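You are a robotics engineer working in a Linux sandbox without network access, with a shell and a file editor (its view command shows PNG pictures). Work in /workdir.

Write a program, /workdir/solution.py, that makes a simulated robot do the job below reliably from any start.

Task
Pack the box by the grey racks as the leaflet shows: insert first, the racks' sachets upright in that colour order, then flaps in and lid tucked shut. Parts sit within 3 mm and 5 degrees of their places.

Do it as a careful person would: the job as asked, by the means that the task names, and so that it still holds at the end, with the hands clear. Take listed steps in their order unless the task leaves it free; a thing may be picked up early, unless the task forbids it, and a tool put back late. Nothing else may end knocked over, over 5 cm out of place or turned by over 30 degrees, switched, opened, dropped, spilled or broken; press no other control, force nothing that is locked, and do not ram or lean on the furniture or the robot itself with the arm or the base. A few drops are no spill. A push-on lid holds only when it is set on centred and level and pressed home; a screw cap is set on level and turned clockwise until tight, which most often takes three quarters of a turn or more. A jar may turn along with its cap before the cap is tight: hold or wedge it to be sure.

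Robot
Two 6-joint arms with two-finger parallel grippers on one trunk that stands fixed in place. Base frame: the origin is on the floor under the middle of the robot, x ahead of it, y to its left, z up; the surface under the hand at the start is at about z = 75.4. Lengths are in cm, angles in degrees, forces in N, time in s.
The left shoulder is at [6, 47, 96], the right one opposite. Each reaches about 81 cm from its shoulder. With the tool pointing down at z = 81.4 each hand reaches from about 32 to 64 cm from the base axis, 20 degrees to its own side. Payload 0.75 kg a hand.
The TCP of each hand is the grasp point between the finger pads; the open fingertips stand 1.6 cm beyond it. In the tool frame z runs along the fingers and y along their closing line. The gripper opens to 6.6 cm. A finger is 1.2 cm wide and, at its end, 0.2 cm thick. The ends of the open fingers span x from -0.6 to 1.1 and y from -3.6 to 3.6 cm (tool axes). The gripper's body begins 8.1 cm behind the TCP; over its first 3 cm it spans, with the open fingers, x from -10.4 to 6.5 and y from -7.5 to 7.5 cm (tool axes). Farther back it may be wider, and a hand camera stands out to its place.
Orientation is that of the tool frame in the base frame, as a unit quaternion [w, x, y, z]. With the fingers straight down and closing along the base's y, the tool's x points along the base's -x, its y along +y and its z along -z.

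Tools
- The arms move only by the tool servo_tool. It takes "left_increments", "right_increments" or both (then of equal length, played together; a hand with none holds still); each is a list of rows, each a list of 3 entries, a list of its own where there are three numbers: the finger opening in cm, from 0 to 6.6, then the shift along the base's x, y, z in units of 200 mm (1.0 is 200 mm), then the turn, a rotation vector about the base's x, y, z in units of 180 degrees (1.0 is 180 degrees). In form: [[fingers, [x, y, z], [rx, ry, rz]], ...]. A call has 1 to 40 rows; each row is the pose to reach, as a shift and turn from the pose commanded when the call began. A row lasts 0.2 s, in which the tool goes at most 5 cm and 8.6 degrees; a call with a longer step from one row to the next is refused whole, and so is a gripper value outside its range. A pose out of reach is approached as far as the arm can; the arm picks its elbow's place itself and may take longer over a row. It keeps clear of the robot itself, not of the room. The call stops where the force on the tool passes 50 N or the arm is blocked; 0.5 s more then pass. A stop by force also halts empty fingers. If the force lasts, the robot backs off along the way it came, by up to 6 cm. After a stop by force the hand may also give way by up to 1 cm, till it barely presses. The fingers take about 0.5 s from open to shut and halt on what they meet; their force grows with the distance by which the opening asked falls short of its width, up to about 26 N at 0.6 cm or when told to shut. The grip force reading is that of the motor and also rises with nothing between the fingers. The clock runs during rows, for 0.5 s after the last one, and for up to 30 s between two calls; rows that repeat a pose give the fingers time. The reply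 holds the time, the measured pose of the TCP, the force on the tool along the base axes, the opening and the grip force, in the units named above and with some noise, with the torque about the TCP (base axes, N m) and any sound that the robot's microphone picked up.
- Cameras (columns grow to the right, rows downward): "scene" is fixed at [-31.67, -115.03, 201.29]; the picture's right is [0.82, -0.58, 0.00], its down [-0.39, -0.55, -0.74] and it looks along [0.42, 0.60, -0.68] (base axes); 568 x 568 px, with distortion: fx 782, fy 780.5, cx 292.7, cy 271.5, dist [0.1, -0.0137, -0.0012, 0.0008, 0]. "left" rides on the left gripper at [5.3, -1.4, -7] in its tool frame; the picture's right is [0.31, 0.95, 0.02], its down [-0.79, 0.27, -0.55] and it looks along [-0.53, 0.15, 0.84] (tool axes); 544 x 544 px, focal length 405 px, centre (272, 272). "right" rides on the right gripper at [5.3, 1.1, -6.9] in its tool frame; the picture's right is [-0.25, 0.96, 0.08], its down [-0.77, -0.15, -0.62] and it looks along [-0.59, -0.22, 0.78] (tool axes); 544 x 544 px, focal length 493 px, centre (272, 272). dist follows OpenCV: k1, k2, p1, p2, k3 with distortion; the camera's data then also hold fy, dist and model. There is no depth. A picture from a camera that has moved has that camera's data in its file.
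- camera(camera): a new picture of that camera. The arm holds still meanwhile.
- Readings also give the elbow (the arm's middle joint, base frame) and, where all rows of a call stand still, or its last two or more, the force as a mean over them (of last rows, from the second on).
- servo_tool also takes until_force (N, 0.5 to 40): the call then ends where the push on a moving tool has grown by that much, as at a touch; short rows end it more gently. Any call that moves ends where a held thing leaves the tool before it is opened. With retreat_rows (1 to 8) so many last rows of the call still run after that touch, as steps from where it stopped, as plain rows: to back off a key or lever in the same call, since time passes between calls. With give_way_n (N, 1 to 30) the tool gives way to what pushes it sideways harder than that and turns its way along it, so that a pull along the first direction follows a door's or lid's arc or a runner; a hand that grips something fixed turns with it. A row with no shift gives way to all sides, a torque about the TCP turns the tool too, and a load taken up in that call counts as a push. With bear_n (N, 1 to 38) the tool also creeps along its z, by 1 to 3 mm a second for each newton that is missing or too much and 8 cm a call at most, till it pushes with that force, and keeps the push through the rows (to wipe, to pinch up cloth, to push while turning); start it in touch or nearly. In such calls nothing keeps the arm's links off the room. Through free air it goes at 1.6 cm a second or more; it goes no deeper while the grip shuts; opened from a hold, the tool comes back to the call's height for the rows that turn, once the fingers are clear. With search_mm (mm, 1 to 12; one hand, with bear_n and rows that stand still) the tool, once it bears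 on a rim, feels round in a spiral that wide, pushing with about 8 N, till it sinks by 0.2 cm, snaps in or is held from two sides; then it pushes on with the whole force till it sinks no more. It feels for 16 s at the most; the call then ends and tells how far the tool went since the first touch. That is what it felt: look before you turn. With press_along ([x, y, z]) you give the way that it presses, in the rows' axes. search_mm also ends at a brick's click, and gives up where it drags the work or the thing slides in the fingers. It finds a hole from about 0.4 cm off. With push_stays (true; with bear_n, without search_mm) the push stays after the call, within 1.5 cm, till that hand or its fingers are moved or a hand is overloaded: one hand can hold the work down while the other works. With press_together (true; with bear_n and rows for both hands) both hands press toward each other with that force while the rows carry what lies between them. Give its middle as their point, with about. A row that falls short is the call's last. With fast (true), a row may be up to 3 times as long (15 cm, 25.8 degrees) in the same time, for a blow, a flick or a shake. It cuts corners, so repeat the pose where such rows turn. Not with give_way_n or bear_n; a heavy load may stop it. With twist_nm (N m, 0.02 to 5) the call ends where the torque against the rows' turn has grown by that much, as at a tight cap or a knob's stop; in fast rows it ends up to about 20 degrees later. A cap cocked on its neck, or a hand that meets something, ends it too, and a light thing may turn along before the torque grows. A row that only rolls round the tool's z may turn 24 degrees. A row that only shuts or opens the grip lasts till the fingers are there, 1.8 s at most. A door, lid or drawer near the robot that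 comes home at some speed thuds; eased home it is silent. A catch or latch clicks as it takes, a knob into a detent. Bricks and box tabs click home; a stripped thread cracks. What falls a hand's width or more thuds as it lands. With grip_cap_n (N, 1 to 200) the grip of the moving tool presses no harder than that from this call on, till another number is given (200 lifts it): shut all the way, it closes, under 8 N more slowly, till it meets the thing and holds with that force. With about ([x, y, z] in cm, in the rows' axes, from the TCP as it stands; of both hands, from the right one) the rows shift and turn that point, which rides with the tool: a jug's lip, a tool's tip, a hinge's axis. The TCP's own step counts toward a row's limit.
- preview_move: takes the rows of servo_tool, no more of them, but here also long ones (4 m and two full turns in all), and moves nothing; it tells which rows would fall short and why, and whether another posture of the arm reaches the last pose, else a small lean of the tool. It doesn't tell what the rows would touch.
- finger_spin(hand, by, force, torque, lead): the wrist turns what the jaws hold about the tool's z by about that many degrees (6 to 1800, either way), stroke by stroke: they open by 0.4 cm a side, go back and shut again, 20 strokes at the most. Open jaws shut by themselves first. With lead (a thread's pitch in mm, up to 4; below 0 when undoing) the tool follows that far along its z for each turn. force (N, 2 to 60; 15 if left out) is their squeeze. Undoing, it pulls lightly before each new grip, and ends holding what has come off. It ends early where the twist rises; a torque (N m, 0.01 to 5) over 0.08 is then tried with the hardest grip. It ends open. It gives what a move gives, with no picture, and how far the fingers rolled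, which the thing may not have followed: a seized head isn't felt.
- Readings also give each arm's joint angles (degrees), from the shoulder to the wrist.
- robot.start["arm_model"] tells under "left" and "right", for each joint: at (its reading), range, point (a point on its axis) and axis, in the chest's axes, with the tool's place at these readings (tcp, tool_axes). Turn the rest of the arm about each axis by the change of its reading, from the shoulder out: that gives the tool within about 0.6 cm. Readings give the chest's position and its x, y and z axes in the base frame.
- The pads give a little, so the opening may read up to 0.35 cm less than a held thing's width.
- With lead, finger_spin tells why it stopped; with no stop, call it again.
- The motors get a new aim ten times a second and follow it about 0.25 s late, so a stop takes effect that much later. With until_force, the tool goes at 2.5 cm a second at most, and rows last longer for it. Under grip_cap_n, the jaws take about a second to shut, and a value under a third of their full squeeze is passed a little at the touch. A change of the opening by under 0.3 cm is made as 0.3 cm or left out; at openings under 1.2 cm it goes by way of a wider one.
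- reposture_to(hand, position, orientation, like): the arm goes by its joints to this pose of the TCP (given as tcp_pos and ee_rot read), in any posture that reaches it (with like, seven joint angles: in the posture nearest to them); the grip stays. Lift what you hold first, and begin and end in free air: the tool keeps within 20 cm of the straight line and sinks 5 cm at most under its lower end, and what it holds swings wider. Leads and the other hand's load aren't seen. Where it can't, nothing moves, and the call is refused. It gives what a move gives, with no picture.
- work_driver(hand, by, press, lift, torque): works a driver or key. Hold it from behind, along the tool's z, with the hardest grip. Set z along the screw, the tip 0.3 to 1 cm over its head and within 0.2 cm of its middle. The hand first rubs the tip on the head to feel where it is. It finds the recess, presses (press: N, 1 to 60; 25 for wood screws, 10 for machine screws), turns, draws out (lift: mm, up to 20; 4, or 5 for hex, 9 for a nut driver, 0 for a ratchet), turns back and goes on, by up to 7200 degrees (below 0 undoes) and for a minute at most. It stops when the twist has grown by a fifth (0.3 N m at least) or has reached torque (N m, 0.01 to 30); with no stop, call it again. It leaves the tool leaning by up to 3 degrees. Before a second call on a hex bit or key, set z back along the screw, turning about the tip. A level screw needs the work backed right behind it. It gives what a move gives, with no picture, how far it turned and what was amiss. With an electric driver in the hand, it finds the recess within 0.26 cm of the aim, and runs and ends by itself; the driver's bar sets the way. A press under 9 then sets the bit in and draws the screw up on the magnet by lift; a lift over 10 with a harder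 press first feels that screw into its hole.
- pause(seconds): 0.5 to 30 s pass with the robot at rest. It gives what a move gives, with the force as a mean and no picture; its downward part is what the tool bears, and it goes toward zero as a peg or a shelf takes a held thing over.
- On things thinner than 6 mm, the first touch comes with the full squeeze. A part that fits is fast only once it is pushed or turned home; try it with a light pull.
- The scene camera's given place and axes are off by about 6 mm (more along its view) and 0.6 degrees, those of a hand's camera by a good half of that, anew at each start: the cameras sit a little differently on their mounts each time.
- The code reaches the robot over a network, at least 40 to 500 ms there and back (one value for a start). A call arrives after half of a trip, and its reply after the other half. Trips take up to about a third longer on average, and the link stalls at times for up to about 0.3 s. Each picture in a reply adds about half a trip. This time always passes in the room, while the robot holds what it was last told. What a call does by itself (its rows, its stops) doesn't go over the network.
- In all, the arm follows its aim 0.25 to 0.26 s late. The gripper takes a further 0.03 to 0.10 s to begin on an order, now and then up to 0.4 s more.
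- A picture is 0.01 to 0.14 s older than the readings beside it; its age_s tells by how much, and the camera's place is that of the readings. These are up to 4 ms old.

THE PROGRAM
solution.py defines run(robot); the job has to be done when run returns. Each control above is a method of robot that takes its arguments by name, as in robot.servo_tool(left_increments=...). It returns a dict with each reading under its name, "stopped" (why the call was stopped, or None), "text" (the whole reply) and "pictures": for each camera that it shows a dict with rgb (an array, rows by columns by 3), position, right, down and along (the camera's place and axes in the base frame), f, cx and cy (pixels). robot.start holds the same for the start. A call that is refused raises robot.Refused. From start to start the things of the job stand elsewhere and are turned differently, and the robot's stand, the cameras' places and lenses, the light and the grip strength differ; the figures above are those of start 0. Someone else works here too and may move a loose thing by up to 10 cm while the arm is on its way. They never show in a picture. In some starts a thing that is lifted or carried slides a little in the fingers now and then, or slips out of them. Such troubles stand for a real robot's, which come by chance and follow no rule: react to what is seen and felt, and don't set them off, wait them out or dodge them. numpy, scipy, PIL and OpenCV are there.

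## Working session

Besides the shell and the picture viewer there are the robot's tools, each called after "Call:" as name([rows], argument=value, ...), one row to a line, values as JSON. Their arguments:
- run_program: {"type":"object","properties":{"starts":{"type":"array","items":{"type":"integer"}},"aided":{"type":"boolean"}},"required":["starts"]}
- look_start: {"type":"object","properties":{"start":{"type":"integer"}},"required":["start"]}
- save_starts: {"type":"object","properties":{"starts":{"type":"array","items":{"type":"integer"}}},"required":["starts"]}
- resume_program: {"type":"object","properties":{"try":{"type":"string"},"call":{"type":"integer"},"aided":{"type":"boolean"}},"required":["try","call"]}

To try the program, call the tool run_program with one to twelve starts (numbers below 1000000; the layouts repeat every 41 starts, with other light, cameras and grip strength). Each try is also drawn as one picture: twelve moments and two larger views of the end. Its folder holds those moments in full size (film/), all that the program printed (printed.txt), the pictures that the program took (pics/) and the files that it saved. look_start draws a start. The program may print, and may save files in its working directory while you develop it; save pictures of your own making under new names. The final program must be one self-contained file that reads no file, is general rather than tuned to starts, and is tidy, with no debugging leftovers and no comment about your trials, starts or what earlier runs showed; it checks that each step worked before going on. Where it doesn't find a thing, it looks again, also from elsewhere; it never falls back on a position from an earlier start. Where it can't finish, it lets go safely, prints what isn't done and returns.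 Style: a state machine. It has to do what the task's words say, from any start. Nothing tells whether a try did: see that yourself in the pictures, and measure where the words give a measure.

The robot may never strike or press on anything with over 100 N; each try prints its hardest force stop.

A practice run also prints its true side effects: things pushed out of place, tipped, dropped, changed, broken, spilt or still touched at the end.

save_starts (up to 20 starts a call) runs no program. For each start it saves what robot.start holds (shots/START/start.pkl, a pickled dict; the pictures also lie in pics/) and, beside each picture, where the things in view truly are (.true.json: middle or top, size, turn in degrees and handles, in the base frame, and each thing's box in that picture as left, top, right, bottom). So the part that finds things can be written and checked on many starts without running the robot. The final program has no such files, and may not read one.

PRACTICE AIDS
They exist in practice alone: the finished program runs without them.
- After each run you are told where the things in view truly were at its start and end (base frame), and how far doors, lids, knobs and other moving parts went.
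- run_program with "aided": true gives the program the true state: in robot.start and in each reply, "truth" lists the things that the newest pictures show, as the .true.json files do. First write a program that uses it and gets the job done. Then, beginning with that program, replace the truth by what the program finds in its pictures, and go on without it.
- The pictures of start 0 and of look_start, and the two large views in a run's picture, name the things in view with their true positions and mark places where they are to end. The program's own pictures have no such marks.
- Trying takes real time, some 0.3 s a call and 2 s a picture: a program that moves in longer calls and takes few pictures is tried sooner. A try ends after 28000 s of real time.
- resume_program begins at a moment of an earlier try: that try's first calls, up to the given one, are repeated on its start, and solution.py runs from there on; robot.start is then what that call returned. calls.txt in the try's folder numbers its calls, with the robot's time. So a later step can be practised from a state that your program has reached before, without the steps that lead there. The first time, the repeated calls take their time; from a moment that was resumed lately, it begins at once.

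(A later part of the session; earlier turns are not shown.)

```bash
cd /workdir && cat src/70_job.py | head -c 29000
```

```text
# ---------------------------------------------------------------- the job

GRIP_CAP = 9
SACHET_BITE, SACHET_HOVER, SACHET_CARRY = 1.2, 8.6, 10.3
SACHET_LEAN, RELEASE_OPENING = 2.4, 0.9
LID_ANGLES = np.r_[0:50, 50:130:2]


class Job:
    """The state machine. Each state is a method that gives the name of the next one."""

    def __init__(self, robot):
        self.rig = Rig(robot)
        self.world, self.scene = self.rig.world, Scene(self.rig)
        self.sachet = self.hand = self.grip = self.pitch = self.taken_at = self.left_at = None
        self.visits = Counter()

    def planner(self):
        scene = self.scene
        front = min(scene.where(rack)[0, 3] for rack in scene.racks.values()) - 4
        return Planner(self.rig.arms, self.world.scale, scene.leaflet_block(), scene.part_blocks(headroom=9), front)

    def insert_top(self):
        T = self.world.thing("insert")
        return pose((0, 0, wrap(yaw_of(T) + 25, 180) - 25), T[:3, 3] + (0, 0, RIB_TOP * self.world.scale))

    def seat(self, sachet):
        """The pose in which a sachet is to end."""
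        insert = self.scene.insert_in_box
        return self.scene.in_box(shift(y=insert[1, 3]) @ box_seat(sachet.slot) @ rot_z(yaw_of(insert)))

    def packed(self):
        return [sachet for sachet in self.scene.sachets if sachet.status == "packed"]

    def held(self):
        return self.world.hand(self.hand) @ self.grip

    def take_up(self, hand, T, outline):
        self.hand, self.taken_at = hand, self.world.hand(hand)
        self.grip = inv(self.taken_at) @ T
        self.scene.loads[hand] = placed(self.grip, outline)

    def let_go(self, opening):
        self.left_at = self.held()
        self.rig.grip(self.hand, opening)
        self.grip, self.scene.loads[self.hand] = None, np.zeros((0, 4))

    def free_hands(self):
        return HANDS if self.grip is None else (OTHER[self.hand],)

    def sight_box(self, picture):
        before, shape = self.scene.box, self.scene.spot("box", picture, 12)
        if not shape:
            raise Trouble("the box can't be seen")
        by, turn = gap(before, self.scene.box)
        if norm(by) > 2 or norm(turn) > 10:
            raise Trouble("the box has moved")
        return shape

    def survey(self):
        scene = self.scene = Scene(self.rig)
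        self.rig.go_both({hand: [shift(27, SIDE[hand] * 21, 106) @ pointing(0, -8)] for hand in HANDS},
                         opening=6.6, grip_cap_n=GRIP_CAP)
        left = scene.find_rack("left", (39, 21))
        right = scene.find_rack("right", left - (0, 43, 0))
        order = scene.read_leaflet()
        first = scene.find("box", HANDS[::-1], (left + right) / 2 + (7, 0, 0))
        for hand in (first, OTHER[first]):
            scene.locate("box", hand, 26, -SIDE[hand] * 10, -8)
            scene.locate("box", hand, 27, -SIDE[hand] * 65, 22)
            scene.park(hand)
        scene.find("insert", ["left"], left + (14, 0, 0))
        sachets = scene.find_sachets("left") + scene.find_sachets("right")
        for sachet, colour in zip(sachets, name_colours([sachet.hue for sachet in sachets], 2)):
            sachet.colour = colour
        if not all(same_colour(sachet.hue, HUES[sachet.colour]) for sachet in sachets):
            raise Trouble("the racks don't show two sachets of each colour")
        scene.sachets = sorted(sachets, key=lambda sachet: order.index(sachet.colour))
        for slot, sachet in enumerate(scene.sachets):
            sachet.slot = slot
        note(order, [s.colour[0] + s.hand[0] for s in scene.sachets])  #D
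        return "place_box"

    def place_box(self):
        """Slide the box to where both hands reach into it."""
        scene, scale = self.scene, self.world.scale
        moves = [(sachet.hand, scene.top_of(sachet), scaled(box_seat(sachet.slot), scale))
                 for sachet in scene.sachets if sachet.status != "packed"]
        if "insert" in scene.known:
            moves.append(("left", self.insert_top(), shift(z=RIB_TOP)))
        plan = self.planner().place_for(scene.box, moves, self.free_hands(), 6 if self.packed() else 1)
        if not plan:
            return "next_step"
        hand, route = plan
        note('  plan', hand, route[-1][:2, 3], float(yaw_of(route[-1])))  #D
        before = scene.box
        scene.park(OTHER[hand])
        if norm(gap(before, scene.locate("box", hand))[0]) > 1:
            raise Trouble("the box has moved")
        scene.travel(hand, moved(wall_grip(scene.box, scale, hand), (0, 0, 6)), opening=6.6)
        self.sight_box(scene.look(hand))
        grips = [wall_grip(T, scale, hand) for T in [scene.box] + route]
        self.rig.move(hand, moved(grips[0], (0, 0, 4)), opening=3)
        self.rig.settle(hand, grips[0], (0.5, 0.35, 0.3))
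        self.rig.grip(hand, 0, grip_cap_n=GRIP_CAP)
        self.rig.move(hand, *[moved(T, (0, 0, 0.3)) for T in grips], speed=6)
        self.rig.move(hand, grips[-1], speed=4)
        self.rig.grip(hand, 3)
        self.rig.move(hand, moved(grips[-1], (0, 0, 6)))
        self.world.put("box", route[-1], 1)
        if norm(gap(route[-1], scene.locate("box", hand))[0]) > 2:
            raise Trouble("the box didn't come along")
        scene.park(hand)
        return "next_step"

    def next_step(self):
        scene = self.scene
        if scene.insert_in_box is None:
            return "set_insert" if self.grip is not None else "take_insert" if "insert" in scene.known else "check_insert"
        self.sachet = next((sachet for sachet in scene.sachets if sachet.status != "packed"), None)
        if self.sachet:
            return {"racked": "take_sachet", "held": "aim_sachet", "lost": "check_sachet"}[self.sachet.status]
        return "check_flaps" if scene.lid == LID_OPEN else "check_lid"

    def take_insert(self):
        """Grip the insert across its five middle ribs, no deeper than lets the fingers open between them."""
        scene, world, scale = self.scene, self.world, self.world.scale
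        scene.locate("insert", "left", 24, yaw_of(self.insert_top()))
        pitch, _ = self.planner().pitch_for("left", self.insert_top(), scene.in_box(shift(z=RIB_TOP)), scene.box)
        span = (4 * RIB_PITCH + 0.55) * scale
        bite = RIB_TOP - RIB_FLANK + finger_depth(0.52, pitch)
        scene.travel("left", tips_at(self.insert_top() @ shift(-2.5), 0, pitch, -2.5), opening=span + 0.35)
        if not world.measure("insert", scene.look("left"), INSERT, 0.65, (12, 8, 5, 3, 2)):
            raise Trouble("the insert isn't under the hand")
        top = self.insert_top() @ shift(0.25)
        self.rig.move("left", *[tips_at(top, 0, pitch, depth) for depth in (-3.7, -2.2)], speed=4.5, rest=0)
        self.rig.settle("left", tips_at(top, 0, pitch, -0.9), (0.25, 0.12, 0.3))
        self.rig.settle("left", tips_at(top, 0, pitch, bite), (0.3, 0.25, 0.12))
        width = self.rig.grip("left", 0, grip_cap_n=GRIP_CAP)
        note('  width', float(width), float(span), 'pitch', pitch)  #D
        if abs(width - span) > 0.4:
            self.rig.grip("left", min(width + 0.3, 6.6))
            raise Trouble("the fingers missed the insert's ribs")
        self.take_up("left", self.insert_top() @ shift(z=-RIB_TOP * scale),
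                     balls_at(lattice(np.linspace(-5, 5, 4), np.linspace(-6.8, 6.8, 5), 0)))
        scene.known.discard("insert")
        self.rig.lift("left", 10.5, speed=8)
        return "set_insert"

    def watch(self, hand, T, tool, headings=(82, 70, 58, 46, 35), pitches=(32, 22)):
        """Turn a hand's camera on the pose T from the box's side, clear of the other hand at the pose tool."""
        avoid = [block(shift(*ball[:3]), (0, 0, -8), (0, 0, 3), ball[3] + 1) for ball in placed(tool, BODY_BALLS)]
        views = [(distance, yaw_of(self.scene.box) - SIDE[hand] * heading, pitch)
                 for heading in headings for pitch in pitches for distance in (26, 30)]
        self.scene.face(hand, T[:3, 3], views, avoid)

    def set_insert(self):
        scene, world = self.scene, self.world

        def holding(height, back=0.0):
            return scene.in_box(shift(back, 0, height)) @ inv(self.grip)

        self.watch("right", scene.in_box(shift(z=7.5)), holding(7.5))
        self.sight_box(scene.look("right"))
        scene.travel("left", holding(11))
        for height in (9.4, 7.7):
            self.rig.settle("left", holding(height), (0.3, 0.3, 0.4))
            for hand, doubt in (("left", spread(0.2, 0.15, 0.2, 1, 3, 1)), ("right", spread(0.15, 0.05, 0.15, 0.5, 1, 0.5))):
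                picture = scene.look(hand)
                fit = fit_shape(picture, INSERT, world.view(picture, self.held()), doubt, (6, 4, 3, 2, 1.5))
                note('  held', hand, float(fit.support), fit.change); mark(picture, fit.pose, INSERT)  #D
                scene.spot("box", picture.without(apply(fit.pose, INSERT.points)))
                if fit.support > 0.6:
                    self.grip = inv(world.hand("left")) @ world.unview(picture, fit.pose)
                elif hand == "left":
                    raise Trouble("the insert isn't in the hand")
            compare(self, 'insert', self.held() @ shift(z=1.35))  #D
        self.rig.move("left", holding(8.8, 0.12), speed=6, rest=0)
        self.rig.settle("left", holding(7.2, 0.12), (0.1, 0.08, 0.3))
        self.rig.move("left", holding(5.7, 0.12), holding(4), holding(2.2), speed=4.5, rest=0)
        self.rig.settle("left", holding(0.6), (0.13, 0.3, 0.3))
        self.let_go(self.rig.arms["left"].width + 0.3)
        self.rig.lift("left", 1.2, speed=4.5, rest=0)
        if self.rig.grip("left", 6.6) < 6.45:
            note('  WEDGED')  #D
            self.rig.grip("left", self.rig.arms["left"].width - 0.3)
        self.rig.lift("left", 8)
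        return "check_insert"

    def check_insert(self):
        scene, world = self.scene, self.world
        scene.shapes["box"] = OPEN_BOX
        scene.face("left", scene.in_box(shift(z=4))[:3, 3],
                   [(distance, yaw_of(scene.box), pitch) for pitch in (-15, -8, 0, 8, 16) for distance in (24, 21, 19)])
        picture = scene.look("left")
        world.loosen("box", 0.2)
        self.sight_box(picture)
        floor = world.view(picture, scene.in_box(shift(z=BOX_FLOOR)))
        fit = fit_shape(picture, RIBS, floor, spread(0.15, 0.15, 0.1, 0.5, 0.5, 1), (4, 3, 2, 1.2))
        note('  insert in box', float(fit.support), fit.change); mark(picture, fit.pose, RIBS)  #D
        compare(self, 'insert', world.unview(picture, fit.pose) @ shift(z=1.35))  #D
        if fit.support < 0.6:
            return "seek_insert"
        scene.insert_in_box = nudged(np.eye(4), fit.change * [1, 1, 0, 0, 0, 1])
        return "next_step"

    def seek_insert(self):
        self.scene.find("insert", ["left"], self.left_at[:3, 3])
        return "take_insert"

    def sight_sachet(self, sachet, views, spans, least):
        """Look at a sachet in its rack until it is about where it was expected."""
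        scene, hand = self.scene, sachet.hand
        for _ in range(3):
            top = scene.top_of(sachet)
            scene.face(hand, top[:3, 3] - (0, 0, 1), [(d, yaw_of(top) + heading, p) for d, heading, p in views])
            picture = scene.look(hand)
            expected = self.world.view(picture, top)
            T, quality = search_sachet(picture, sachet.hue, expected, spans)
            note('  sight', float(quality), difference(expected, T)); mark(picture, T)  #D
            if quality < least:
                break
            sachet.sighting = Sighting(hand, picture.joints, T)
            if (np.abs(difference(expected, T)[:2]) < 0.7 * np.array(spans[:2]) + 0.1).all():
                return
        scene.find_in_rack(sachet)
        raise Trouble(f"a {sachet.colour} sachet isn't where it was")

    def take_sachet(self):
        scene, world, sachet, hand = self.scene, self.world, self.sachet, self.sachet.hand
        self.pitch, _ = self.planner().pitch_for(hand, scene.top_of(sachet), self.seat(sachet), scene.box)
        if norm(gap(world.hand(OTHER[hand]), scene.box)[0][:2]) < 14:
            scene.park(OTHER[hand])
        slants = [(d, SIDE[hand] * heading, 8) for heading in (-55, -40, 55) for d in (22, 26)]
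        self.sight_sachet(sachet, slants, (2.4, 1.5, 0, 0, 0, 8), 0.3)
        edgewise = [(d, -SIDE[hand] * 15, pitch) for d in (17, 21, 25) for pitch in (5, 15)]
        self.sight_sachet(sachet, edgewise, (0, 0.9, 0, 0, 0, 4), 0.15)
        top = scene.top_of(sachet)
        scene.travel(hand, tips_at(top, 0, self.pitch, -2.5), opening=2)
        self.rig.move(hand, tips_at(top, 0, self.pitch, -0.6), speed=5, rest=0)
        self.pinch_sachet(hand, top, SACHET_BITE)
        return self.draw_out(hand, top)

    def pinch_sachet(self, hand, top, bite):
        self.rig.settle(hand, tips_at(top, 0, self.pitch, bite), (0.4, 0.25, 0.15))
        width = self.rig.grip(hand, 0, grip_cap_n=GRIP_CAP)
        note('  pitch', self.pitch, 'width', float(width))  #D
        if not self.rig.arms[hand].squeezes or width > 0.7:
            self.rig.grip(hand, width + RELEASE_OPENING)
            raise Trouble(f"the fingers missed a {self.sachet.colour} sachet")

    def draw_out(self, hand, top):
        self.sachet.status = "held"
        self.take_up(hand, top, balls_at(lattice(np.linspace(-4.7, 4.7, 5), 0, [0, -3, -6]), 0.2))
        self.grip[1, 3] = 0
        self.rig.lift(hand, 3, speed=5, rest=0)
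        self.rig.lift(hand, self.seat(self.sachet)[2, 3] + SACHET_CARRY - self.held()[2, 3], speed=12, rest=0)
        return "aim_sachet"

    def box_in(self, picture):
        """The box's pose as this one picture shows it."""
        shape, doubt = self.sight_box(picture), spread(0.1, 0.1, 0.08, 0.25, 0.25, 0.3)
        return fit_shape(picture, shape, self.world.view(picture, self.scene.box), doubt, (3, 2, 1.2)).pose

    def sight_held(self, cov):
        """See with the other hand where the sachet hangs over the box, given the doubt about that. Gives the fit."""
        scene, world, hue, picture = self.scene, self.world, self.sachet.hue, self.rig.look(OTHER[self.hand])
        T, quality = search_sachet(picture, hue, world.view(picture, self.held()), (2, 0, 1.2, 0, 12, 0))
        if quality < 0.15:
            raise Trouble(f"the {self.sachet.colour} sachet can't be seen in the hand")
        before = scene.box
        over_box = inv(before) @ self.held()
        expected = self.box_in(scene.past_other_hand(picture).without(apply(T, SACHET_BODY))) @ scaled(over_box, 1 / world.scale)
        slip = difference(expected, T) * [1, 0, 1, 0, 1, 0]
        cov = cov + spread(*difference(before, scene.box)) + spread(*slip) * (norm(slip / [1, 1, 1, 9, 9, 9]) > 0.8)
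        fit = fit_sachet(picture, hue, expected, cov + spread(0.03, 0.03, 0.03, 0.2, 0.2, 0.2), T)
        note('  held', float(quality), float(fit.support), fit.change); mark(picture, fit.pose, SACHET)  #D
        self.grip = inv(world.hand(self.hand)) @ scene.box @ nudged(over_box, fit.change)
        hang(self)  #D
        return fit

    def lean(self):
        """A sachet is set down leaning on the rib away from the others, as it would else topple farther."""
        return -SACHET_LEAN if self.sachet.slot == 9 else SACHET_LEAN

    def holding(self, height):
        """The tool pose that holds the sachet this far above its seat, a little askew if the arm's reach demands it."""
        seat, tall, arm = self.seat(self.sachet), SACHET_HEIGHT * self.world.scale, self.rig.arms[self.hand]
        tool = shift(z=-tall) @ rot_x(self.lean()) @ shift(z=tall) @ inv(self.grip)
        skew = min(range(-6, 7), key=lambda yaw: 1e-3 * abs(yaw)
                   + lack(arm.slack_in_reach(seat @ pose((0, 0, yaw), (0, 0, height)) @ tool), 1.1))
        return seat @ pose((0, 0, skew), (0, 0, height)) @ tool

    def aim_sachet(self):
        """Measure the sachet over its slot from two sides, and anew if it hung far from where it was thought."""
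        hand, other, before = self.hand, OTHER[self.hand], self.grip
        middle = self.seat(self.sachet) @ shift(z=SACHET_HOVER - 5.5)
        self.watch(other, middle, self.holding(SACHET_HOVER), (48, 55, 40, 62), (27, 35))
        picture = self.scene.look(other)
        self.sight_box(picture.without(apply(self.world.view(picture, self.held()), SACHET_BODY)))
        self.scene.travel(hand, self.holding(SACHET_CARRY), speed=12)
        self.rig.settle(hand, self.holding(SACHET_HOVER), (0.6, 0.6, 0.5))
        about_pinch = np.eye(6)
        about_pinch[1, 3] = -np.radians(SACHET_BITE)
        first = self.sight_held(about_pinch @ spread(0.4, 0.2, 0.3, 5, 3, 5) @ about_pinch.T)
        self.watch(other, middle, self.holding(SACHET_HOVER))
        second = self.sight_held(first.cov)
        sure = min(first.support, second.support) > 0.65 and norm(second.change[3:]) < 3
        if (sure and norm(gap(before, self.grip)[0]) < 0.8) or self.visits["aim_sachet", self.sachet] % 3 == 0:
            return "set_sachet"
        return "aim_sachet"

    def set_sachet(self):
        """Lower the sachet into its slot as far as the fingers have room."""
        hand = self.hand
        self.rig.move(hand, self.holding(SACHET_HOVER - 1.8), self.holding(4.6), speed=5, rest=0)
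        self.rig.settle(hand, self.holding(3.1), (0.25, 0.12, 0.3))
        hang(self)  #D
        self.rig.settle(hand, self.holding(0.05 + self.finger_lift(self.holding(0))), (0.11, 0.08, 0.17))
        trace(self, 'low')  #D
        return "release_sachet"

    def finger_lift(self, tool):
        """How much higher than at this pose the opened fingers must stay to clear neighbours, walls and flaps."""
        slot, taken, lifts = self.sachet.slot, [sachet.slot for sachet in self.packed()], [0.0]
        T = inv(self.seat(self.sachet)) @ tool
        for side in (1, -1):
            _, ys, zs = apply(T, (FINGER_BACK + (0, RELEASE_OPENING / 2, 0)) * (1, side, 1)).T / self.world.scale
            wall = BOX_Y - 0.12 - 4.5 * RIB_PITCH - side * self.scene.insert_in_box[1, 3]
            limits = [(RIB_PITCH + (0.1 if side * self.lean() > 0 else 0.3), 0)] * (slot - side in taken)
            limits += [(wall, 0.35), (wall + 1.3, 2.55)] * (slot - side not in range(10))
            lifts += [z - np.interp(y, side * ys, zs) for y, z in limits]
        return max(lifts)

    def release_sachet(self):
        """Let go, then shut the fingers just above the seat: they take the sachet again if it hasn't sunk in."""
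        hand, tool = self.hand, self.world.hand(self.hand)
        rise = self.seat(self.sachet)[2, 3] + SACHET_BITE - apply(tool, FINGERTIPS)[2]
        raised = moved(self.held(), (0, 0, rise))
        self.let_go(RELEASE_OPENING)
        self.sachet.status = "lost"
        self.rig.lift(hand, rise, speed=6, rest=0)
        self.rig.grip(hand, 0)
        trace(self, 'test')  #D
        if self.rig.arms[hand].squeezes:
            return self.draw_out(hand, raised)
        self.rig.lift(hand, 4, opening=1.8, rest=0)
        return "check_sachet"

    def look_into_box(self, headings, pitches):
        """A close picture of the sachets' tops, and the box's pose in it."""
        scene = self.scene
        views = [(distance, yaw_of(scene.box) - SIDE[self.hand] * heading, pitch)
                 for heading in headings for pitch in pitches for distance in (18, 21)]
        scene.face(self.hand, self.seat(self.sachet)[:3, 3], views)
        picture = scene.look(self.hand)
        return picture, self.box_in(picture)

    def sight_ribs(self, picture, box):
        """Follow the insert, which has a little play in the box."""
        scene = self.scene
        bodies = [apply(box @ box_seat(slot), SACHET_BODY) for slot in range(self.sachet.slot + 1)]
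        fit = fit_shape(picture.without(*bodies), RIBS, box @ scene.insert_in_box @ shift(z=BOX_FLOOR),
                        spread(0.08, 0.12, 0.02, 0.1, 0.1, 0.5), (4, 3, 2, 1.2))
        note('  ribs', float(fit.support), fit.count, fit.change)  #D
        if fit.support > 0.7:
            scene.insert_in_box = nudged(scene.insert_in_box, fit.change * [1, 1, 0, 0, 0, 1])

    def check_sachet(self):
        """Measure from above and from the side where the sachet's top edge has come to rest."""
        scene, sachet = self.scene, self.sachet
        self.world.loosen("box", 0.1)
        picture, box = self.look_into_box([0], range(-15, 50, 10))
        self.sight_ribs(picture, box)
        seat = scaled(inv(scene.box) @ self.seat(sachet), 1 / self.world.scale)
        across, edge = top_edge(picture, sachet.hue, box @ seat)
        mark(picture, box @ seat @ shift(y=across), _TOP)  #D
        picture, box = self.look_into_box((90, 72, 55), range(0, 45, 10))
        T = box @ seat @ shift(y=across)
        _, border = search_sachet(picture, sachet.hue, T, (0, 0, 0.2, 0, 0, 0))
        along_slot, ends = side_edges(picture, sachet.hue, T)
        sachet.offset = along_slot * (ends > 0.13), across
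        mark(picture, T @ shift(along_slot)); top_note(self, sachet, edge, border, ends)  #D
        beside = abs(across) > 0.6
        if edge + border < 0.15 or (beside and edge < 0.15):
            return "seek_sachet"
        if beside or (abs(sachet.offset[0]) > 0.36 and sachet.retaken < 1):
            return "retake_sachet"
        sachet.status = "packed"
        return "next_step"

    def retake_sachet(self):
        """Take a sachet that stands wrongly in the box by its top edge."""
        scene, sachet, hand = self.scene, self.sachet, self.hand
        sachet.retaken += 1
        top = self.seat(sachet) @ shift(*sachet.offset)
        self.pitch, _ = self.planner().pitch_for(hand, top, top, scene.box)
        scene.travel(hand, tips_at(top, 0, self.pitch, -5), opening=RELEASE_OPENING)
        self.rig.move(hand, tips_at(top, 0, self.pitch, -2.6), speed=5)
        self.rig.settle(hand, tips_at(top, 0, self.pitch, -1.0), (0.3, 0.12, 0.3))
        self.pinch_sachet(hand, top, SACHET_BITE - min(self.finger_lift(tips_at(top, 0, self.pitch, SACHET_BITE)), 0.6))
        return self.draw_out(hand, top)

    def seek_sachet(self):
        if not self.scene.find_in_rack(self.sachet):
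            raise Trouble(f"a {self.sachet.colour} sachet is neither in its slot nor in its rack")
        self.sachet.status = "racked"
        return "next_step"

    def push(self, hand, *poses, speed=2.5, touching=True, **how):
        """Move in touch with the box, going on where the robot takes a card that springs away for a lost load."""
        for _ in range(4):
            if not self.rig.go(hand, *poses, speed=speed, touching=touching, **how):
                tell(self, hand)  #D
                return
            here = self.world.hand(hand)
            poses = poses[np.argmin([norm(gap(here, T)[0]) for T in poses]):]
        raise Trouble(f"the {hand} hand can't get on")

    def open_flaps(self, picture):
        """The hands on whose sides a flap still stands up."""
        box = self.world.view(picture, self.scene.box)
        support = {hand: max(edge_support(picture, Shape(flap_parts(SIDE[hand], angle)[0], step=0.2), box)
                             for angle in range(100, 130, 3)) for hand in HANDS}
        note('  flaps', np.array(list(support.values())))  #D
        return [hand for hand in HANDS if support[hand] > 0.6]

    def check_flaps(self):
        scene = self.scene
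        scene.park("right")
        scene.locate("box", "left", 26, yaw_of(scene.box), 0)
        sachets(self)  #D
        return "fold_flaps" if scene.shapes["box"] is OPEN_BOX or self.open_flaps(scene.look("left")) else "lower_lid"

    def fold_flaps(self):
        """Fold both flaps at once, so that the box isn't pushed aside."""
        scene = self.scene
        closing = Closing(scene.box, self.world.scale)
        for hand in HANDS:
            self.rig.grip(hand, 0)
            scene.travel(hand, closing.flap(hand, 10, 11), closing.flap_sweep(hand)[0])
        scene.shapes["box"] = BOX_AND_LID
        self.rig.go_both({hand: closing.flap_sweep(hand)[1:] for hand in HANDS}, speed=2.5, touching=True)
        tell(self, 'left'); tell(self, 'right')  #D
        for hand in HANDS:
            self.push(hand, closing.flap(hand, 5.7, 9), closing.flap(hand, 9, 13), speed=6)
        return "check_flaps"

    def lower_lid(self):
        """Draw the lid forward while both flaps are held in, then crease its hinge."""
        scene, closing = self.scene, Closing(self.scene.box, self.world.scale)
        scene.travel("left", moved(closing.hook(127, y=12), (0, 0, 3)), opening=6.6)
        self.rig.grip("right", 0)
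        scene.travel("right", closing.flap("right", 7.5, 11))
        self.push("right", *closing.flap_sweep("right")[1:])
        scene.shapes["box"], scene.lid = BOX_BODY, 70
        self.push("left", closing.hook(127), closing.hook(100), closing.hook(82, 6.5), closing.drawing(6.6, 27, 8.6), speed=6)
        for opening, lean, z in ((6.6, 27, 6.7), (5.8, 33, 6.7), (5, 36, 6.7), (4, 35, 6.6), (4, 35, 6.1)):
            self.push("left", closing.drawing(opening, lean, z), opening=opening)
        self.push("right", closing.flap("right", 5.7, 7.5), closing.flap("right", 10, 8.5), closing.over_lid(11, 16),
                  closing.over_lid(4.5, 16), closing.over_lid(4.5, 12.3), speed=6)
        self.push("left", closing.drawing(4, 35, 7.3), closing.drawing(4, 35, 8, 10), speed=4)
        self.push("left", closing.drawing(4, 5, 14, 17), speed=16)
        self.push("right", closing.over_lid(4.5, 7.7), speed=4)
        self.push("right", closing.over_lid(4.5, 14), speed=6)
        scene.lid = 30
        return "check_lid"

    def sight_lid(self, heading, pitch):
        """For each of LID_ANGLES, how well one view bears out the lid, and a tuck flap that sticks out from it."""
        scene = self.scene
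        views = [(distance, yaw_of(scene.box) + heading - less, pitch) for less in (0, 15, 30) for distance in (26, 23, 30)]
        scene.face("right", scene.in_box(shift(-1, 0, 7))[:3, 3], views)
        picture = scene.look("right")
        self.world.loosen("box", 0.4)
        self.sight_box(picture)
        box = self.world.view(picture, scene.box)
        return [(edge_support(picture, Shape(lid_parts(angle, TUCK_OPEN)[0][:3]), box),
                 max(edge_support(picture, Shape(lid_parts(angle, bend)[0][3:]), box) for bend in range(31, 44, 3)))
                for angle in LID_ANGLES]

    def check_lid(self):
        self.scene.park("left")
        support, out = np.mean([self.sight_lid(30, 15), self.sight_lid(75, 30)], axis=0).T
        best = np.argmax(support + 0.5 * np.maximum(out, 0.55))
        note('  lid', LID_ANGLES[best], float(support[best]), 'out', float(out[best])); truly(self); sachets(self)  #D
        if support[best] < 0.55:
            raise Trouble("the lid can't be made out")
        lid = self.scene.lid = LID_ANGLES[best]
        if lid > 12 or out[best] > 0.62:
            return "lower_lid" if lid > 50 else "tuck_lid"
        return "press_lid" if lid > 1 or not self.visits["press_lid", None] else "finish"

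    def box_under_lid(self):
        """The box's pose as the right hand sees it from close by, judged by the lid that its far finger holds down."""
        scene, world, picture = self.scene, self.world, self.scene.look("right")
        finger = apply(inv(scene.box) @ world.hand("right"), (0.76, -TUCK_OPENING / 2, 1.6)) / world.scale
        fits = []
        for x in np.arange(-2, 1, 0.3):
            radius, _, height = finger - LID_HINGE - (x, 0, 0)
            expected = world.view(picture, scene.in_box(shift(x) @ lid_pose(np.degrees(np.arctan2(height, -radius)))))
            fits.append(fit_shape(picture, LID, expected, spread(0.3, 0.5, 0.15, 1, 1, 2), (12, 8, 5, 3, 2)))
        fit = max(fits, key=lambda fit: fit.support)
        lid = world.unview(picture, fit.pose)
        box = pose((0, 0, yaw_of(lid)), lid[:3, 3]) @ shift(*-LID_HINGE * world.scale)
        note('  UNDER', np.array([f.support for f in fits]), difference(scene.box, box), 'far', apply(inv(lid) @ scene.box, finger * world.scale), 'angle', turn_of(inv(box) @ lid)); mark(picture, fit.pose, LID)  #D
        return box

    def tuck_lid(self):
        """With a backstop behind the box, bend the tuck flap by its edge, then lead it in by its face."""
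        scene, world, closing = self.scene, self.world, Closing(self.scene.box, self.world.scale)
        yaw = self.planner().backstop_yaw(scene.box)
        scene.travel("right", closing.astride(-6.5, 15, 6, aside=4), opening=TUCK_OPENING)
        self.rig.grip("left", 0)
        scene.travel("left", closing.backstop(yaw, 2, 6, 5))
        self.rig.move("left", closing.backstop(yaw, 1.8, 0, 1.5), speed=8)
        self.rig.settle("left", closing.backstop(yaw, 1.6), (0.6, 0.4, 0.25))
        self.push("left", closing.backstop(yaw, -0.7))
        self.push("right", closing.astride(-8.3, 11, 6), closing.astride(-8.3, 8.5, 6), speed=
```

```bash
cd /workdir && cat src/70_job.py | tail -c +28700
```

```text
       self.rig.move("left", closing.backstop(yaw, 1.8, 0, 1.5), speed=8)
        self.rig.settle("left", closing.backstop(yaw, 1.6), (0.6, 0.4, 0.25))
        self.push("left", closing.backstop(yaw, -0.7))
        self.push("right", closing.astride(-8.3, 11, 6), closing.astride(-8.3, 8.5, 6), speed=5)
        box, stop = self.box_under_lid(), world.hand("left")

        def astride(*place):
            """The box goes along with the backstop, which gives way a little more than its arm's readings tell."""
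            given = apply(inv(box) @ world.hand("left"), closing.FLANK) - apply(inv(box) @ stop, closing.FLANK)
            return Closing(box @ shift(1.25 * given[0]), world.scale).astride(*place)

        self.rig.settle("right", astride(-6.8, 8.1, 6), (0.4, 0.25, 0.2))
        tell(self, 'right')  #D
        self.push("right", astride(-6.2, 8.1, 6), astride(-5.6, 7.9, 11), astride(-5, 7.8, 12), touching=False)
        self.push("left", stop)
        for place in ((-4.52, 7.8, 12), (-4.65, 7.5, 7.5), (-4.7, 6.8, 7)):
            for _ in range(4):
                self.push("right", astride(*place), touching=False)
                ahead, _, above = apply(rot_z(-yaw_of(box)), gap(astride(*place), world.hand("right"))[0])
                if abs(ahead) < 0.13 and abs(above) < 0.3:
                    break
        self.push("right", astride(-5.4, 6.9, 3))
        self.push("right", astride(-6.5, 7.5, 6), astride(-8.3, 8, 6), astride(-8.3, 13, 6), speed=4)
        self.push("left", closing.backstop(yaw, 1.5), closing.backstop(yaw, 2, 10, 5), speed=6)
        return "check_lid"

    def press_lid(self):
        closing = Closing(self.scene.box, self.world.scale)
        self.scene.travel("right", closing.astride(-4.1, 11, 0, 2), opening=2)
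        self.push("right", closing.astride(-4.1, 8.5, 0, 2), closing.astride(-4.1, 5.8, 0, 2))
        self.push("right", closing.astride(-4.1, 11, 0, 2), speed=6)
        return "check_lid"

    def finish(self):
        for hand in HANDS:
            self.scene.park(hand)
        print("The box is packed and shut.")
        return "done"

    def raise_hands(self):
        for hand, arm in self.rig.arms.items():
            if hand in self.free_hands() and arm.squeezes:
                self.rig.grip(hand, min(arm.width + 1.5, 6.6))
            here = self.world.hand(hand)
            self.rig.go(hand, moved(here, (0, 0, max(self.world.table + 16 - here[2, 3], 0))), speed=6)

    def recover(self):
        """Get the hands clear, and find out what they still hold and where the box stands."""
        scene = self.scene
        if not scene.sachets:
            return "survey"
        if self.grip is not None and not self.rig.arms[self.hand].squeezes:
            self.let_go(self.rig.arms[self.hand].width)
            if self.sachet:
                self.sachet.status = "lost"
        self.raise_hands()
        hand = max(self.free_hands(), key=lambda hand: SIDE[hand] * scene.box[1, 3])
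        scene.park(OTHER[hand])
        self.world.loosen("box", 0.3)
        scene.locate("box", hand)
        scene.park(hand)
        return "place_box" if scene.shapes["box"] in (EMPTY_BOX, OPEN_BOX) else "next_step"

    def put_back(self):
        if self.grip is not None:
            self.scene.park(OTHER[self.hand])
            self.scene.travel(self.hand, moved(self.taken_at, (0, 0, 8)), speed=10)
            self.rig.go(self.hand, moved(self.taken_at, (0, 0, 0.3)), speed=4)
            self.let_go(min(self.rig.arms[self.hand].width + 0.7, 6.6))

    def give_up(self):
        scene = self.scene
        for step in (self.put_back, self.raise_hands):
            try:
                step()
            except (Trouble, self.rig.robot.Refused) as trouble:
                print(f"{step.__name__}: {trouble}")
        undone = ["the insert isn't in the box"] * (scene.insert_in_box is None)
        undone += [f"{10 - len(self.packed())} of 10 sachets aren't packed"] * (len(self.packed()) < 10)
        print("Not done:", "; ".join(undone + ["the lid isn't tucked shut"]) + ".")
        return "done"

    def run(self, state="survey"):
        while state != "done":
            snapshot(self, state)  #D
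            self.visits[state, self.sachet] += 1
            if state != "next_step" and self.visits[state, self.sachet] > (10 if state.startswith("check") else 6):
                state = "give_up"
            try:
                state = getattr(self, state)()
            except (Trouble, self.rig.robot.Refused) as trouble:
                print(f"{state}: {trouble}")
                note('TROUBLE', trouble)  #D
                state = "recover"
        snapshot(self, state)  #D


def run(robot):
    Job(robot).run()
```

```bash
cd /workdir && cat src/40_arms.py
```

```text
# ---------------------------------------------------------------- the robot

class Trouble(Exception):
    """A step did not work."""


class Arm:
    """One arm's kinematics, its readings and the play that friction gives its joints."""

    JOINTS, WRIST_BEND = [0, 1, 3, 4, 5, 6], 4

    def __init__(self, start, hand):
        model = start["arm_model"][hand]
        chest = pose(Rotation.from_matrix(np.transpose(start["chest axes"])).as_rotvec(degrees=True),
                     start["chest position"])
        self.hand = hand
        self.home = np.array(model["at"])[self.JOINTS]
        self.range = np.array(model["range"])[self.JOINTS]
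        self.points = apply(chest, model["point"])[self.JOINTS]
        self.axes = unit(np.array(model["axis"])[self.JOINTS] @ chest[:3, :3].T)
        self.tool = chest @ pose(Rotation.from_matrix(np.transpose(model["tool_axes"])).as_rotvec(degrees=True),
                                 model["tcp"])
        self.shoulder, elbow, wrist = self.points[[1, 2, 4]]
        self.span = norm(elbow - self.shoulder) + norm(wrist - elbow)
        self.wrist = apply(inv(self.tool), wrist)
        self.lead = np.zeros(6)
        self.opening = float(np.clip(start[hand + "_gripper_width"], 0, 6.6))
        self.mount = None
        self.read(start)

    def read(self, reply):
        """Take the joint angles from a reply, sharpened by the finer reading of the tool's pose."""
        joints = np.array(reply[self.hand + "_joint angles"])[self.JOINTS]
        T, J = self.forward(joints, slopes=True)
        weights = np.array([50, 50, 50, 8, 8, 8])
        A = np.vstack([J * weights[:, None], 20 * np.eye(6)])
        b = np.r_[np.concatenate(gap(T, read_pose(reply, self.hand))) * weights, np.zeros(6)]
        self.joints = joints + np.linalg.lstsq(A, b, rcond=None)[0]
        self.width = reply[self.hand + "_gripper_width"]
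        self.squeezes = reply[self.hand + "_grip_force"] > 2 and self.width > 0.03
        self.reading = read_pose(reply, self.hand)

    def forward(self, joints, slopes=False):
        T, axes, points = np.eye(4), [], []
        for axis, point, angle in zip(self.axes, self.points, joints - self.home):
            axes.append(T[:3, :3] @ axis)
            points.append(apply(T, point))
            link = pose(axis * angle)
            link[:3, 3] = point - link[:3, :3] @ point
            T = T @ link
        T = T @ self.tool
        if not slopes:
            return T
        return T, np.hstack([np.radians(np.cross(axes, T[:3, 3] - points)), axes]).T

    def inverse(self, goal, joints):
        """The joint angles near the given ones that reach the goal, or None."""
        weights = np.array([1, 1, 1, 0.3, 0.3, 0.3])
        for _ in range(40):
            T, J = self.forward(joints, slopes=True)
            error, J = np.concatenate(gap(T, goal)) * weights, J * weights[:, None]
            if norm(error) < 0.003:
                return joints
            step = np.linalg.solve(J.T @ J + 1e-5 * np.eye(6), J.T @ error)
            joints = np.clip(joints + step * min(1, 15 / np.abs(step).max()), self.range[:, 0] + 3, self.range[:, 1] - 3)
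        return None

    def slack_in_reach(self, T):
        """How much farther the wrist could be from the shoulder."""
        return self.span - norm(apply(T, self.wrist) - self.shoulder)

    def play(self, T):
        """How far each joint's aim must lead before it moves; the shoulder's grows with its load."""
        out = norm((apply(T, self.wrist) - self.shoulder)[:2])
        return np.array([0.07, max(0.4, 0.0235 * out), 0.35, 0.15, 0.15, 0.05])

    def aims(self, path):
        """Aims that lead each joint through the path of joint angles in spite of its play and its lag."""
        at, lead, step, aims = self.joints, self.lead, np.zeros(6), []
        for joints in path:
            if ((np.abs(step) > 2) & (step * (joints - at) < 0)).any():
                aims += [at + lead] * 2
            step = joints - at
            goes = (np.abs(step) > 0.08) | (step * lead > 1e-4)
            lead = np.where(goes, np.sign(step) * self.play(self.forward(joints)), lead)
            if not aims and np.abs(lead - self.lead).max() > 0.5:
                aims.append(at + lead)
            at = np.where(goes, joints, at)
            aims.append(at + lead)
        return aims, lead


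class World:
    """A Kalman filter over the arms' errors, the table's height, the scale and the things' places."""

    WOBBLE = np.array([0.07, 0.07, 0.05, 0.2, 0.2, 0.2])
    THINGS = ("box", "insert")

    def __init__(self, arms):
        self.arms = arms
        priors = {"table": ([75.2], [1.0]), "scale": ([1.0], [0.025])}
        for hand in HANDS:
            priors[hand, "joints"] = np.zeros(6), [0.6, 1.0, 1.2, 1.5, 2.5, 3.5]
            priors[hand, "base"] = np.zeros(3), [0.3, 0.3, 0.3]
            priors[hand, "wobble"] = np.zeros(6), self.WOBBLE
        for name in self.THINGS:
            priors[name] = np.zeros(3), [1, 1, 1]
        ends = np.cumsum([len(mean) for mean, _ in priors.values()])
        self.part = {key: slice(end - len(priors[key][0]), end) for key, end in zip(priors, ends)}
        self.x = np.concatenate([mean for mean, _ in priors.values()])
        self.P = spread(*np.concatenate([sigma for _, sigma in priors.values()]))

    @property
    def scale(self):
        return self.x[self.part["scale"]][0]

    @property
    def table(self):
        return self.x[self.part["table"]][0]

    def thing(self, name, x=None):
        x = self.x if x is None else x
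        px, py, yaw = x[self.part[name]]
        return pose((0, 0, yaw), (px, py, x[self.part["table"]][0]))

    def hand(self, hand, joints=None, x=None):
        """The true pose of a hand's tool."""
        x, arm = self.x if x is None else x, self.arms[hand]
        T = arm.forward((arm.joints if joints is None else joints) + x[self.part[hand, "joints"]])
        wobble = x[self.part[hand, "wobble"]]
        return moved(T, x[self.part[hand, "base"]] + wobble[:3], wobble[3:])

    def joints_for(self, hand, T, near):
        """The joint readings at which a hand is truly at T, or None."""
        offsets, base, wobble = (self.x[self.part[hand, key]] for key in ("joints", "base", "wobble"))
        joints = self.arms[hand].inverse(moved(T, -base - wobble[:3], -wobble[3:]), near + offsets)
        return None if joints is None else joints - offsets

    def camera(self, picture, x=None):
        return self.hand(picture.hand, picture.joints, x) @ self.arms[picture.hand].mount

    def view(self, picture, T, x=None):
        """The pose T in a picture's camera axes, in nominal lengths."""
        x = self.x if x is None else x
        seen = inv(self.camera(picture, x)) @ T
        seen[:3, 3] /= x[self.part["scale"]][0]
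        return seen

    def unview(self, picture, seen):
        T = seen.copy()
        T[:3, 3] *= self.scale
        return self.camera(picture) @ T

    def fade(self, key, keep, sigmas):
        part = self.part[key]
        self.P[part, :] *= keep
        self.P[:, part] *= keep
        self.P[part, part] += spread(*sigmas)

    def hand_went(self, hand, distance):
        keep = np.exp(-distance / 25)
        self.x[self.part[hand, "wobble"]] *= keep
        self.fade((hand, "wobble"), keep, self.WOBBLE * np.sqrt(1 - keep ** 2))

    def put(self, name, T, doubt):
        """Take a thing to be about at T, whatever was known of it."""
        self.x[self.part[name]] = T[0, 3], T[1, 3], yaw_of(T)
        self.fade(name, 0, (doubt, doubt, 5 * doubt))

    def loosen(self, name, doubt):
        self.fade(name, 1, (doubt, doubt, 5 * doubt))

    def expect(self, name, picture):
        """A thing's expected pose in a picture, its slopes by the state and its covariance."""
        expected = self.view(picture, self.thing(name))
        A = np.zeros((6, len(self.x)))
        for key in ("table", "scale", name, *((picture.hand, k) for k in ("joints", "base", "wobble"))):
            for i in range(len(self.x))[self.part[key]]:
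                x = self.x.copy()
                x[i] += 1e-3
                A[:, i] = difference(expected, self.view(picture, self.thing(name, x), x)) / 1e-3
        return expected, A, A @ self.P @ A.T + spread(0.03, 0.03, 0.04, 0.2, 0.2, 0.1)

    def measure(self, name, picture, shape, least=0.6, widths=(8, 5, 3, 2, 1.2), start=None):
        """Fit a thing in a picture and learn from it if the fit is good. Gives the fit, or None."""
        expected, A, cov = self.expect(name, picture)
        fit = fit_shape(picture, shape, expected, cov, widths, start)
        if fit.support < least or fit.change @ np.linalg.solve(cov, fit.change) > 60:
            return None
        gain = self.P @ A.T @ np.linalg.inv(cov)
        self.x += gain @ fit.change
        self.P -= gain @ (cov - fit.cov) @ gain.T
        self.P = (self.P + self.P.T) / 2
        return fit


class Rig:
    """Moves the hands to true poses and takes their pictures."""

    def __init__(self, robot):
        self.robot = robot
        self.arms = {hand: Arm(robot.start, hand) for hand in HANDS}
        self.world = World(self.arms)

    def look(self, hand):
        arm = self.arms[hand]
        raw = self.robot.camera(camera=hand)["pictures"][hand]
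        picture = Picture(raw, hand, arm.joints)
        if arm.mount is None:
            axes = Rotation.from_matrix(np.column_stack([raw["right"], raw["down"], raw["along"]]))
            given = inv(arm.reading) @ pose(axes.as_rotvec(degrees=True), raw["position"])
            arm.mount = camera_on_hand(picture, given, arm.width)
            if arm.mount is None:
                raise Trouble(f"the {hand} camera doesn't show its fingers")
        for piece in FINGER_PIECES:
            for corners in both_sides([np.add(piece, [0, arm.width / 2, 0])]):
                picture.cover(apply(inv(arm.mount), corners))
        return picture

    def path(self, hand, poses, speed):
        """Joint angles, one set a row, along straight lines through the poses; None if out of reach."""
        here, joints, path = self.world.hand(hand), self.arms[hand].joints, []
        for goal in poses:
            by, turn = gap(here, goal)
            rows = int(np.ceil(max(norm(by) / (0.2 * speed), norm(turn) / min(7.0, 0.6 * speed + 1), 1e-6)))
            for part in np.arange(1, rows + 1) / rows:
                joints = self.world.joints_for(hand, moved(here, part * by, part * turn), joints)
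                if joints is None:
                    return None
                path.append(joints)
            here = goal
        return path

    def go(self, hand, *poses, **how):
        return self.go_both({hand: poses}, **how)

    def go_both(self, routes, speed=16.0, opening=None, rest=1, touching=False, **options):
        """Take each hand through its poses. Gives the reason if the robot stopped early."""
        aimed, leads, before = {}, {}, {}
        for hand, poses in routes.items():
            arm, path = self.arms[hand], self.path(hand, poses, speed)
            if path is None:
                raise Trouble(f"a place is out of the {hand} hand's reach")
            aims, leads[hand] = arm.aims(path)
            aimed[hand] = self.within_row_limits(arm, [arm.joints + arm.lead] + aims)
            before[hand] = arm.joints
            arm.opening = arm.opening if opening is None else float(opening)
        length = max(len(aims) for aims in aimed.values()) + rest
        stopped = None
        for first in range(0, length - 1, 40):
            rows = {}
            for hand, aims in aimed.items():
                arm = self.arms[hand]
                base, *goals = [arm.forward(aims[min(i, len(aims) - 1)]) for i in range(first, min(first + 41, length))]
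                rows[hand + "_increments"] = [[arm.opening, (by / 20).tolist(), (turn / 180).tolist()]
                                              for by, turn in (gap(base, goal) for goal in goals)]
            reply = self.robot.servo_tool(**rows, **options)
            for arm in self.arms.values():
                arm.read(reply)
            stopped = reply["stopped"] or ("a row fell short" if "hand out of reach" in reply["text"] else None)
            if stopped:
                break
        for hand, aims in aimed.items():
            arm = self.arms[hand]
            behind, play = aims[-1] - arm.joints, arm.play(arm.reading)
            went = arm.joints - before[hand]
            if stopped:
                arm.lead = np.zeros(6)
            elif touching:
                arm.lead = behind
            else:
                far, slid = np.ptp(aims, axis=0) > 2 * play + 0.5, np.abs(went) > 0.12
                arm.lead = np.select([far, slid], [leads[hand], np.sign(went) * play], behind).clip(-play, play)
            self.world.hand_went(hand, np.abs(went).max())
        return stopped

    @staticmethod
    def within_row_limits(arm, aims):
        out = aims[:1]
        for a, b in zip(aims, aims[1:]):
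            by, turn = gap(arm.forward(a), arm.forward(b))
            out += list(np.linspace(a, b, int(max(norm(by) / 4.6, norm(turn) / 8.0, np.abs(b - a).max() / 15)) + 2)[1:])
        return out

    def move(self, hand, *poses, **how):
        stopped = self.go(hand, *poses, **how)
        if stopped:
            raise Trouble(f"the {hand} hand was stopped: {stopped}")

    def bend_wrist(self, hand):
        """Bend a wrist that is straight or bent backward the usual way, lest the next path turn it over."""
        arm = self.arms[hand]
        if arm.joints[Arm.WRIST_BEND] < 4:
            like = np.r_[arm.joints[:3], 0, 12, wrap(arm.joints[3] + arm.joints[5])]
            turn = np.roll(Rotation.from_matrix(arm.forward(like)[:3, :3]).as_quat(), 1)
            arm.read(self.robot.reposture_to(hand=hand, position=(arm.reading[:3, 3] + (0, 0, 3)).tolist(),
                                             orientation=turn.tolist(), like=np.insert(like, 2, 0).tolist()))
            arm.lead = np.zeros(6)
            note('  BENT', hand, like, arm.joints)  #D

    def lift(self, hand, height, **how):
        self.move(hand, moved(self.world.hand(hand), (0, 0, height)), **how)

    def settle(self, hand, goal, within):
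        """Come down on the goal, and again from above until the hand is there: short steps are followed poorly."""
        for hops in range(8):
            self.move(hand, *[moved(goal, (0, 0, 1.4))] * (hops > 0), goal, speed=4.5, rest=0)
            error = apply(rot_z(-yaw_of(goal)), gap(goal, self.world.hand(hand))[0])
            note('  settle', hand[0], hops, error)  #D
            if (np.abs(error) < np.multiply(within, 1 + 0.12 * hops)).all():
                break

    def grip(self, hand, opening, **options):
        """Work the fingers with the arm at rest. Gives the opening that they reach."""
        self.go(hand, opening=opening, rest=3, touching=True, **options)
        return self.arms[hand].width
```

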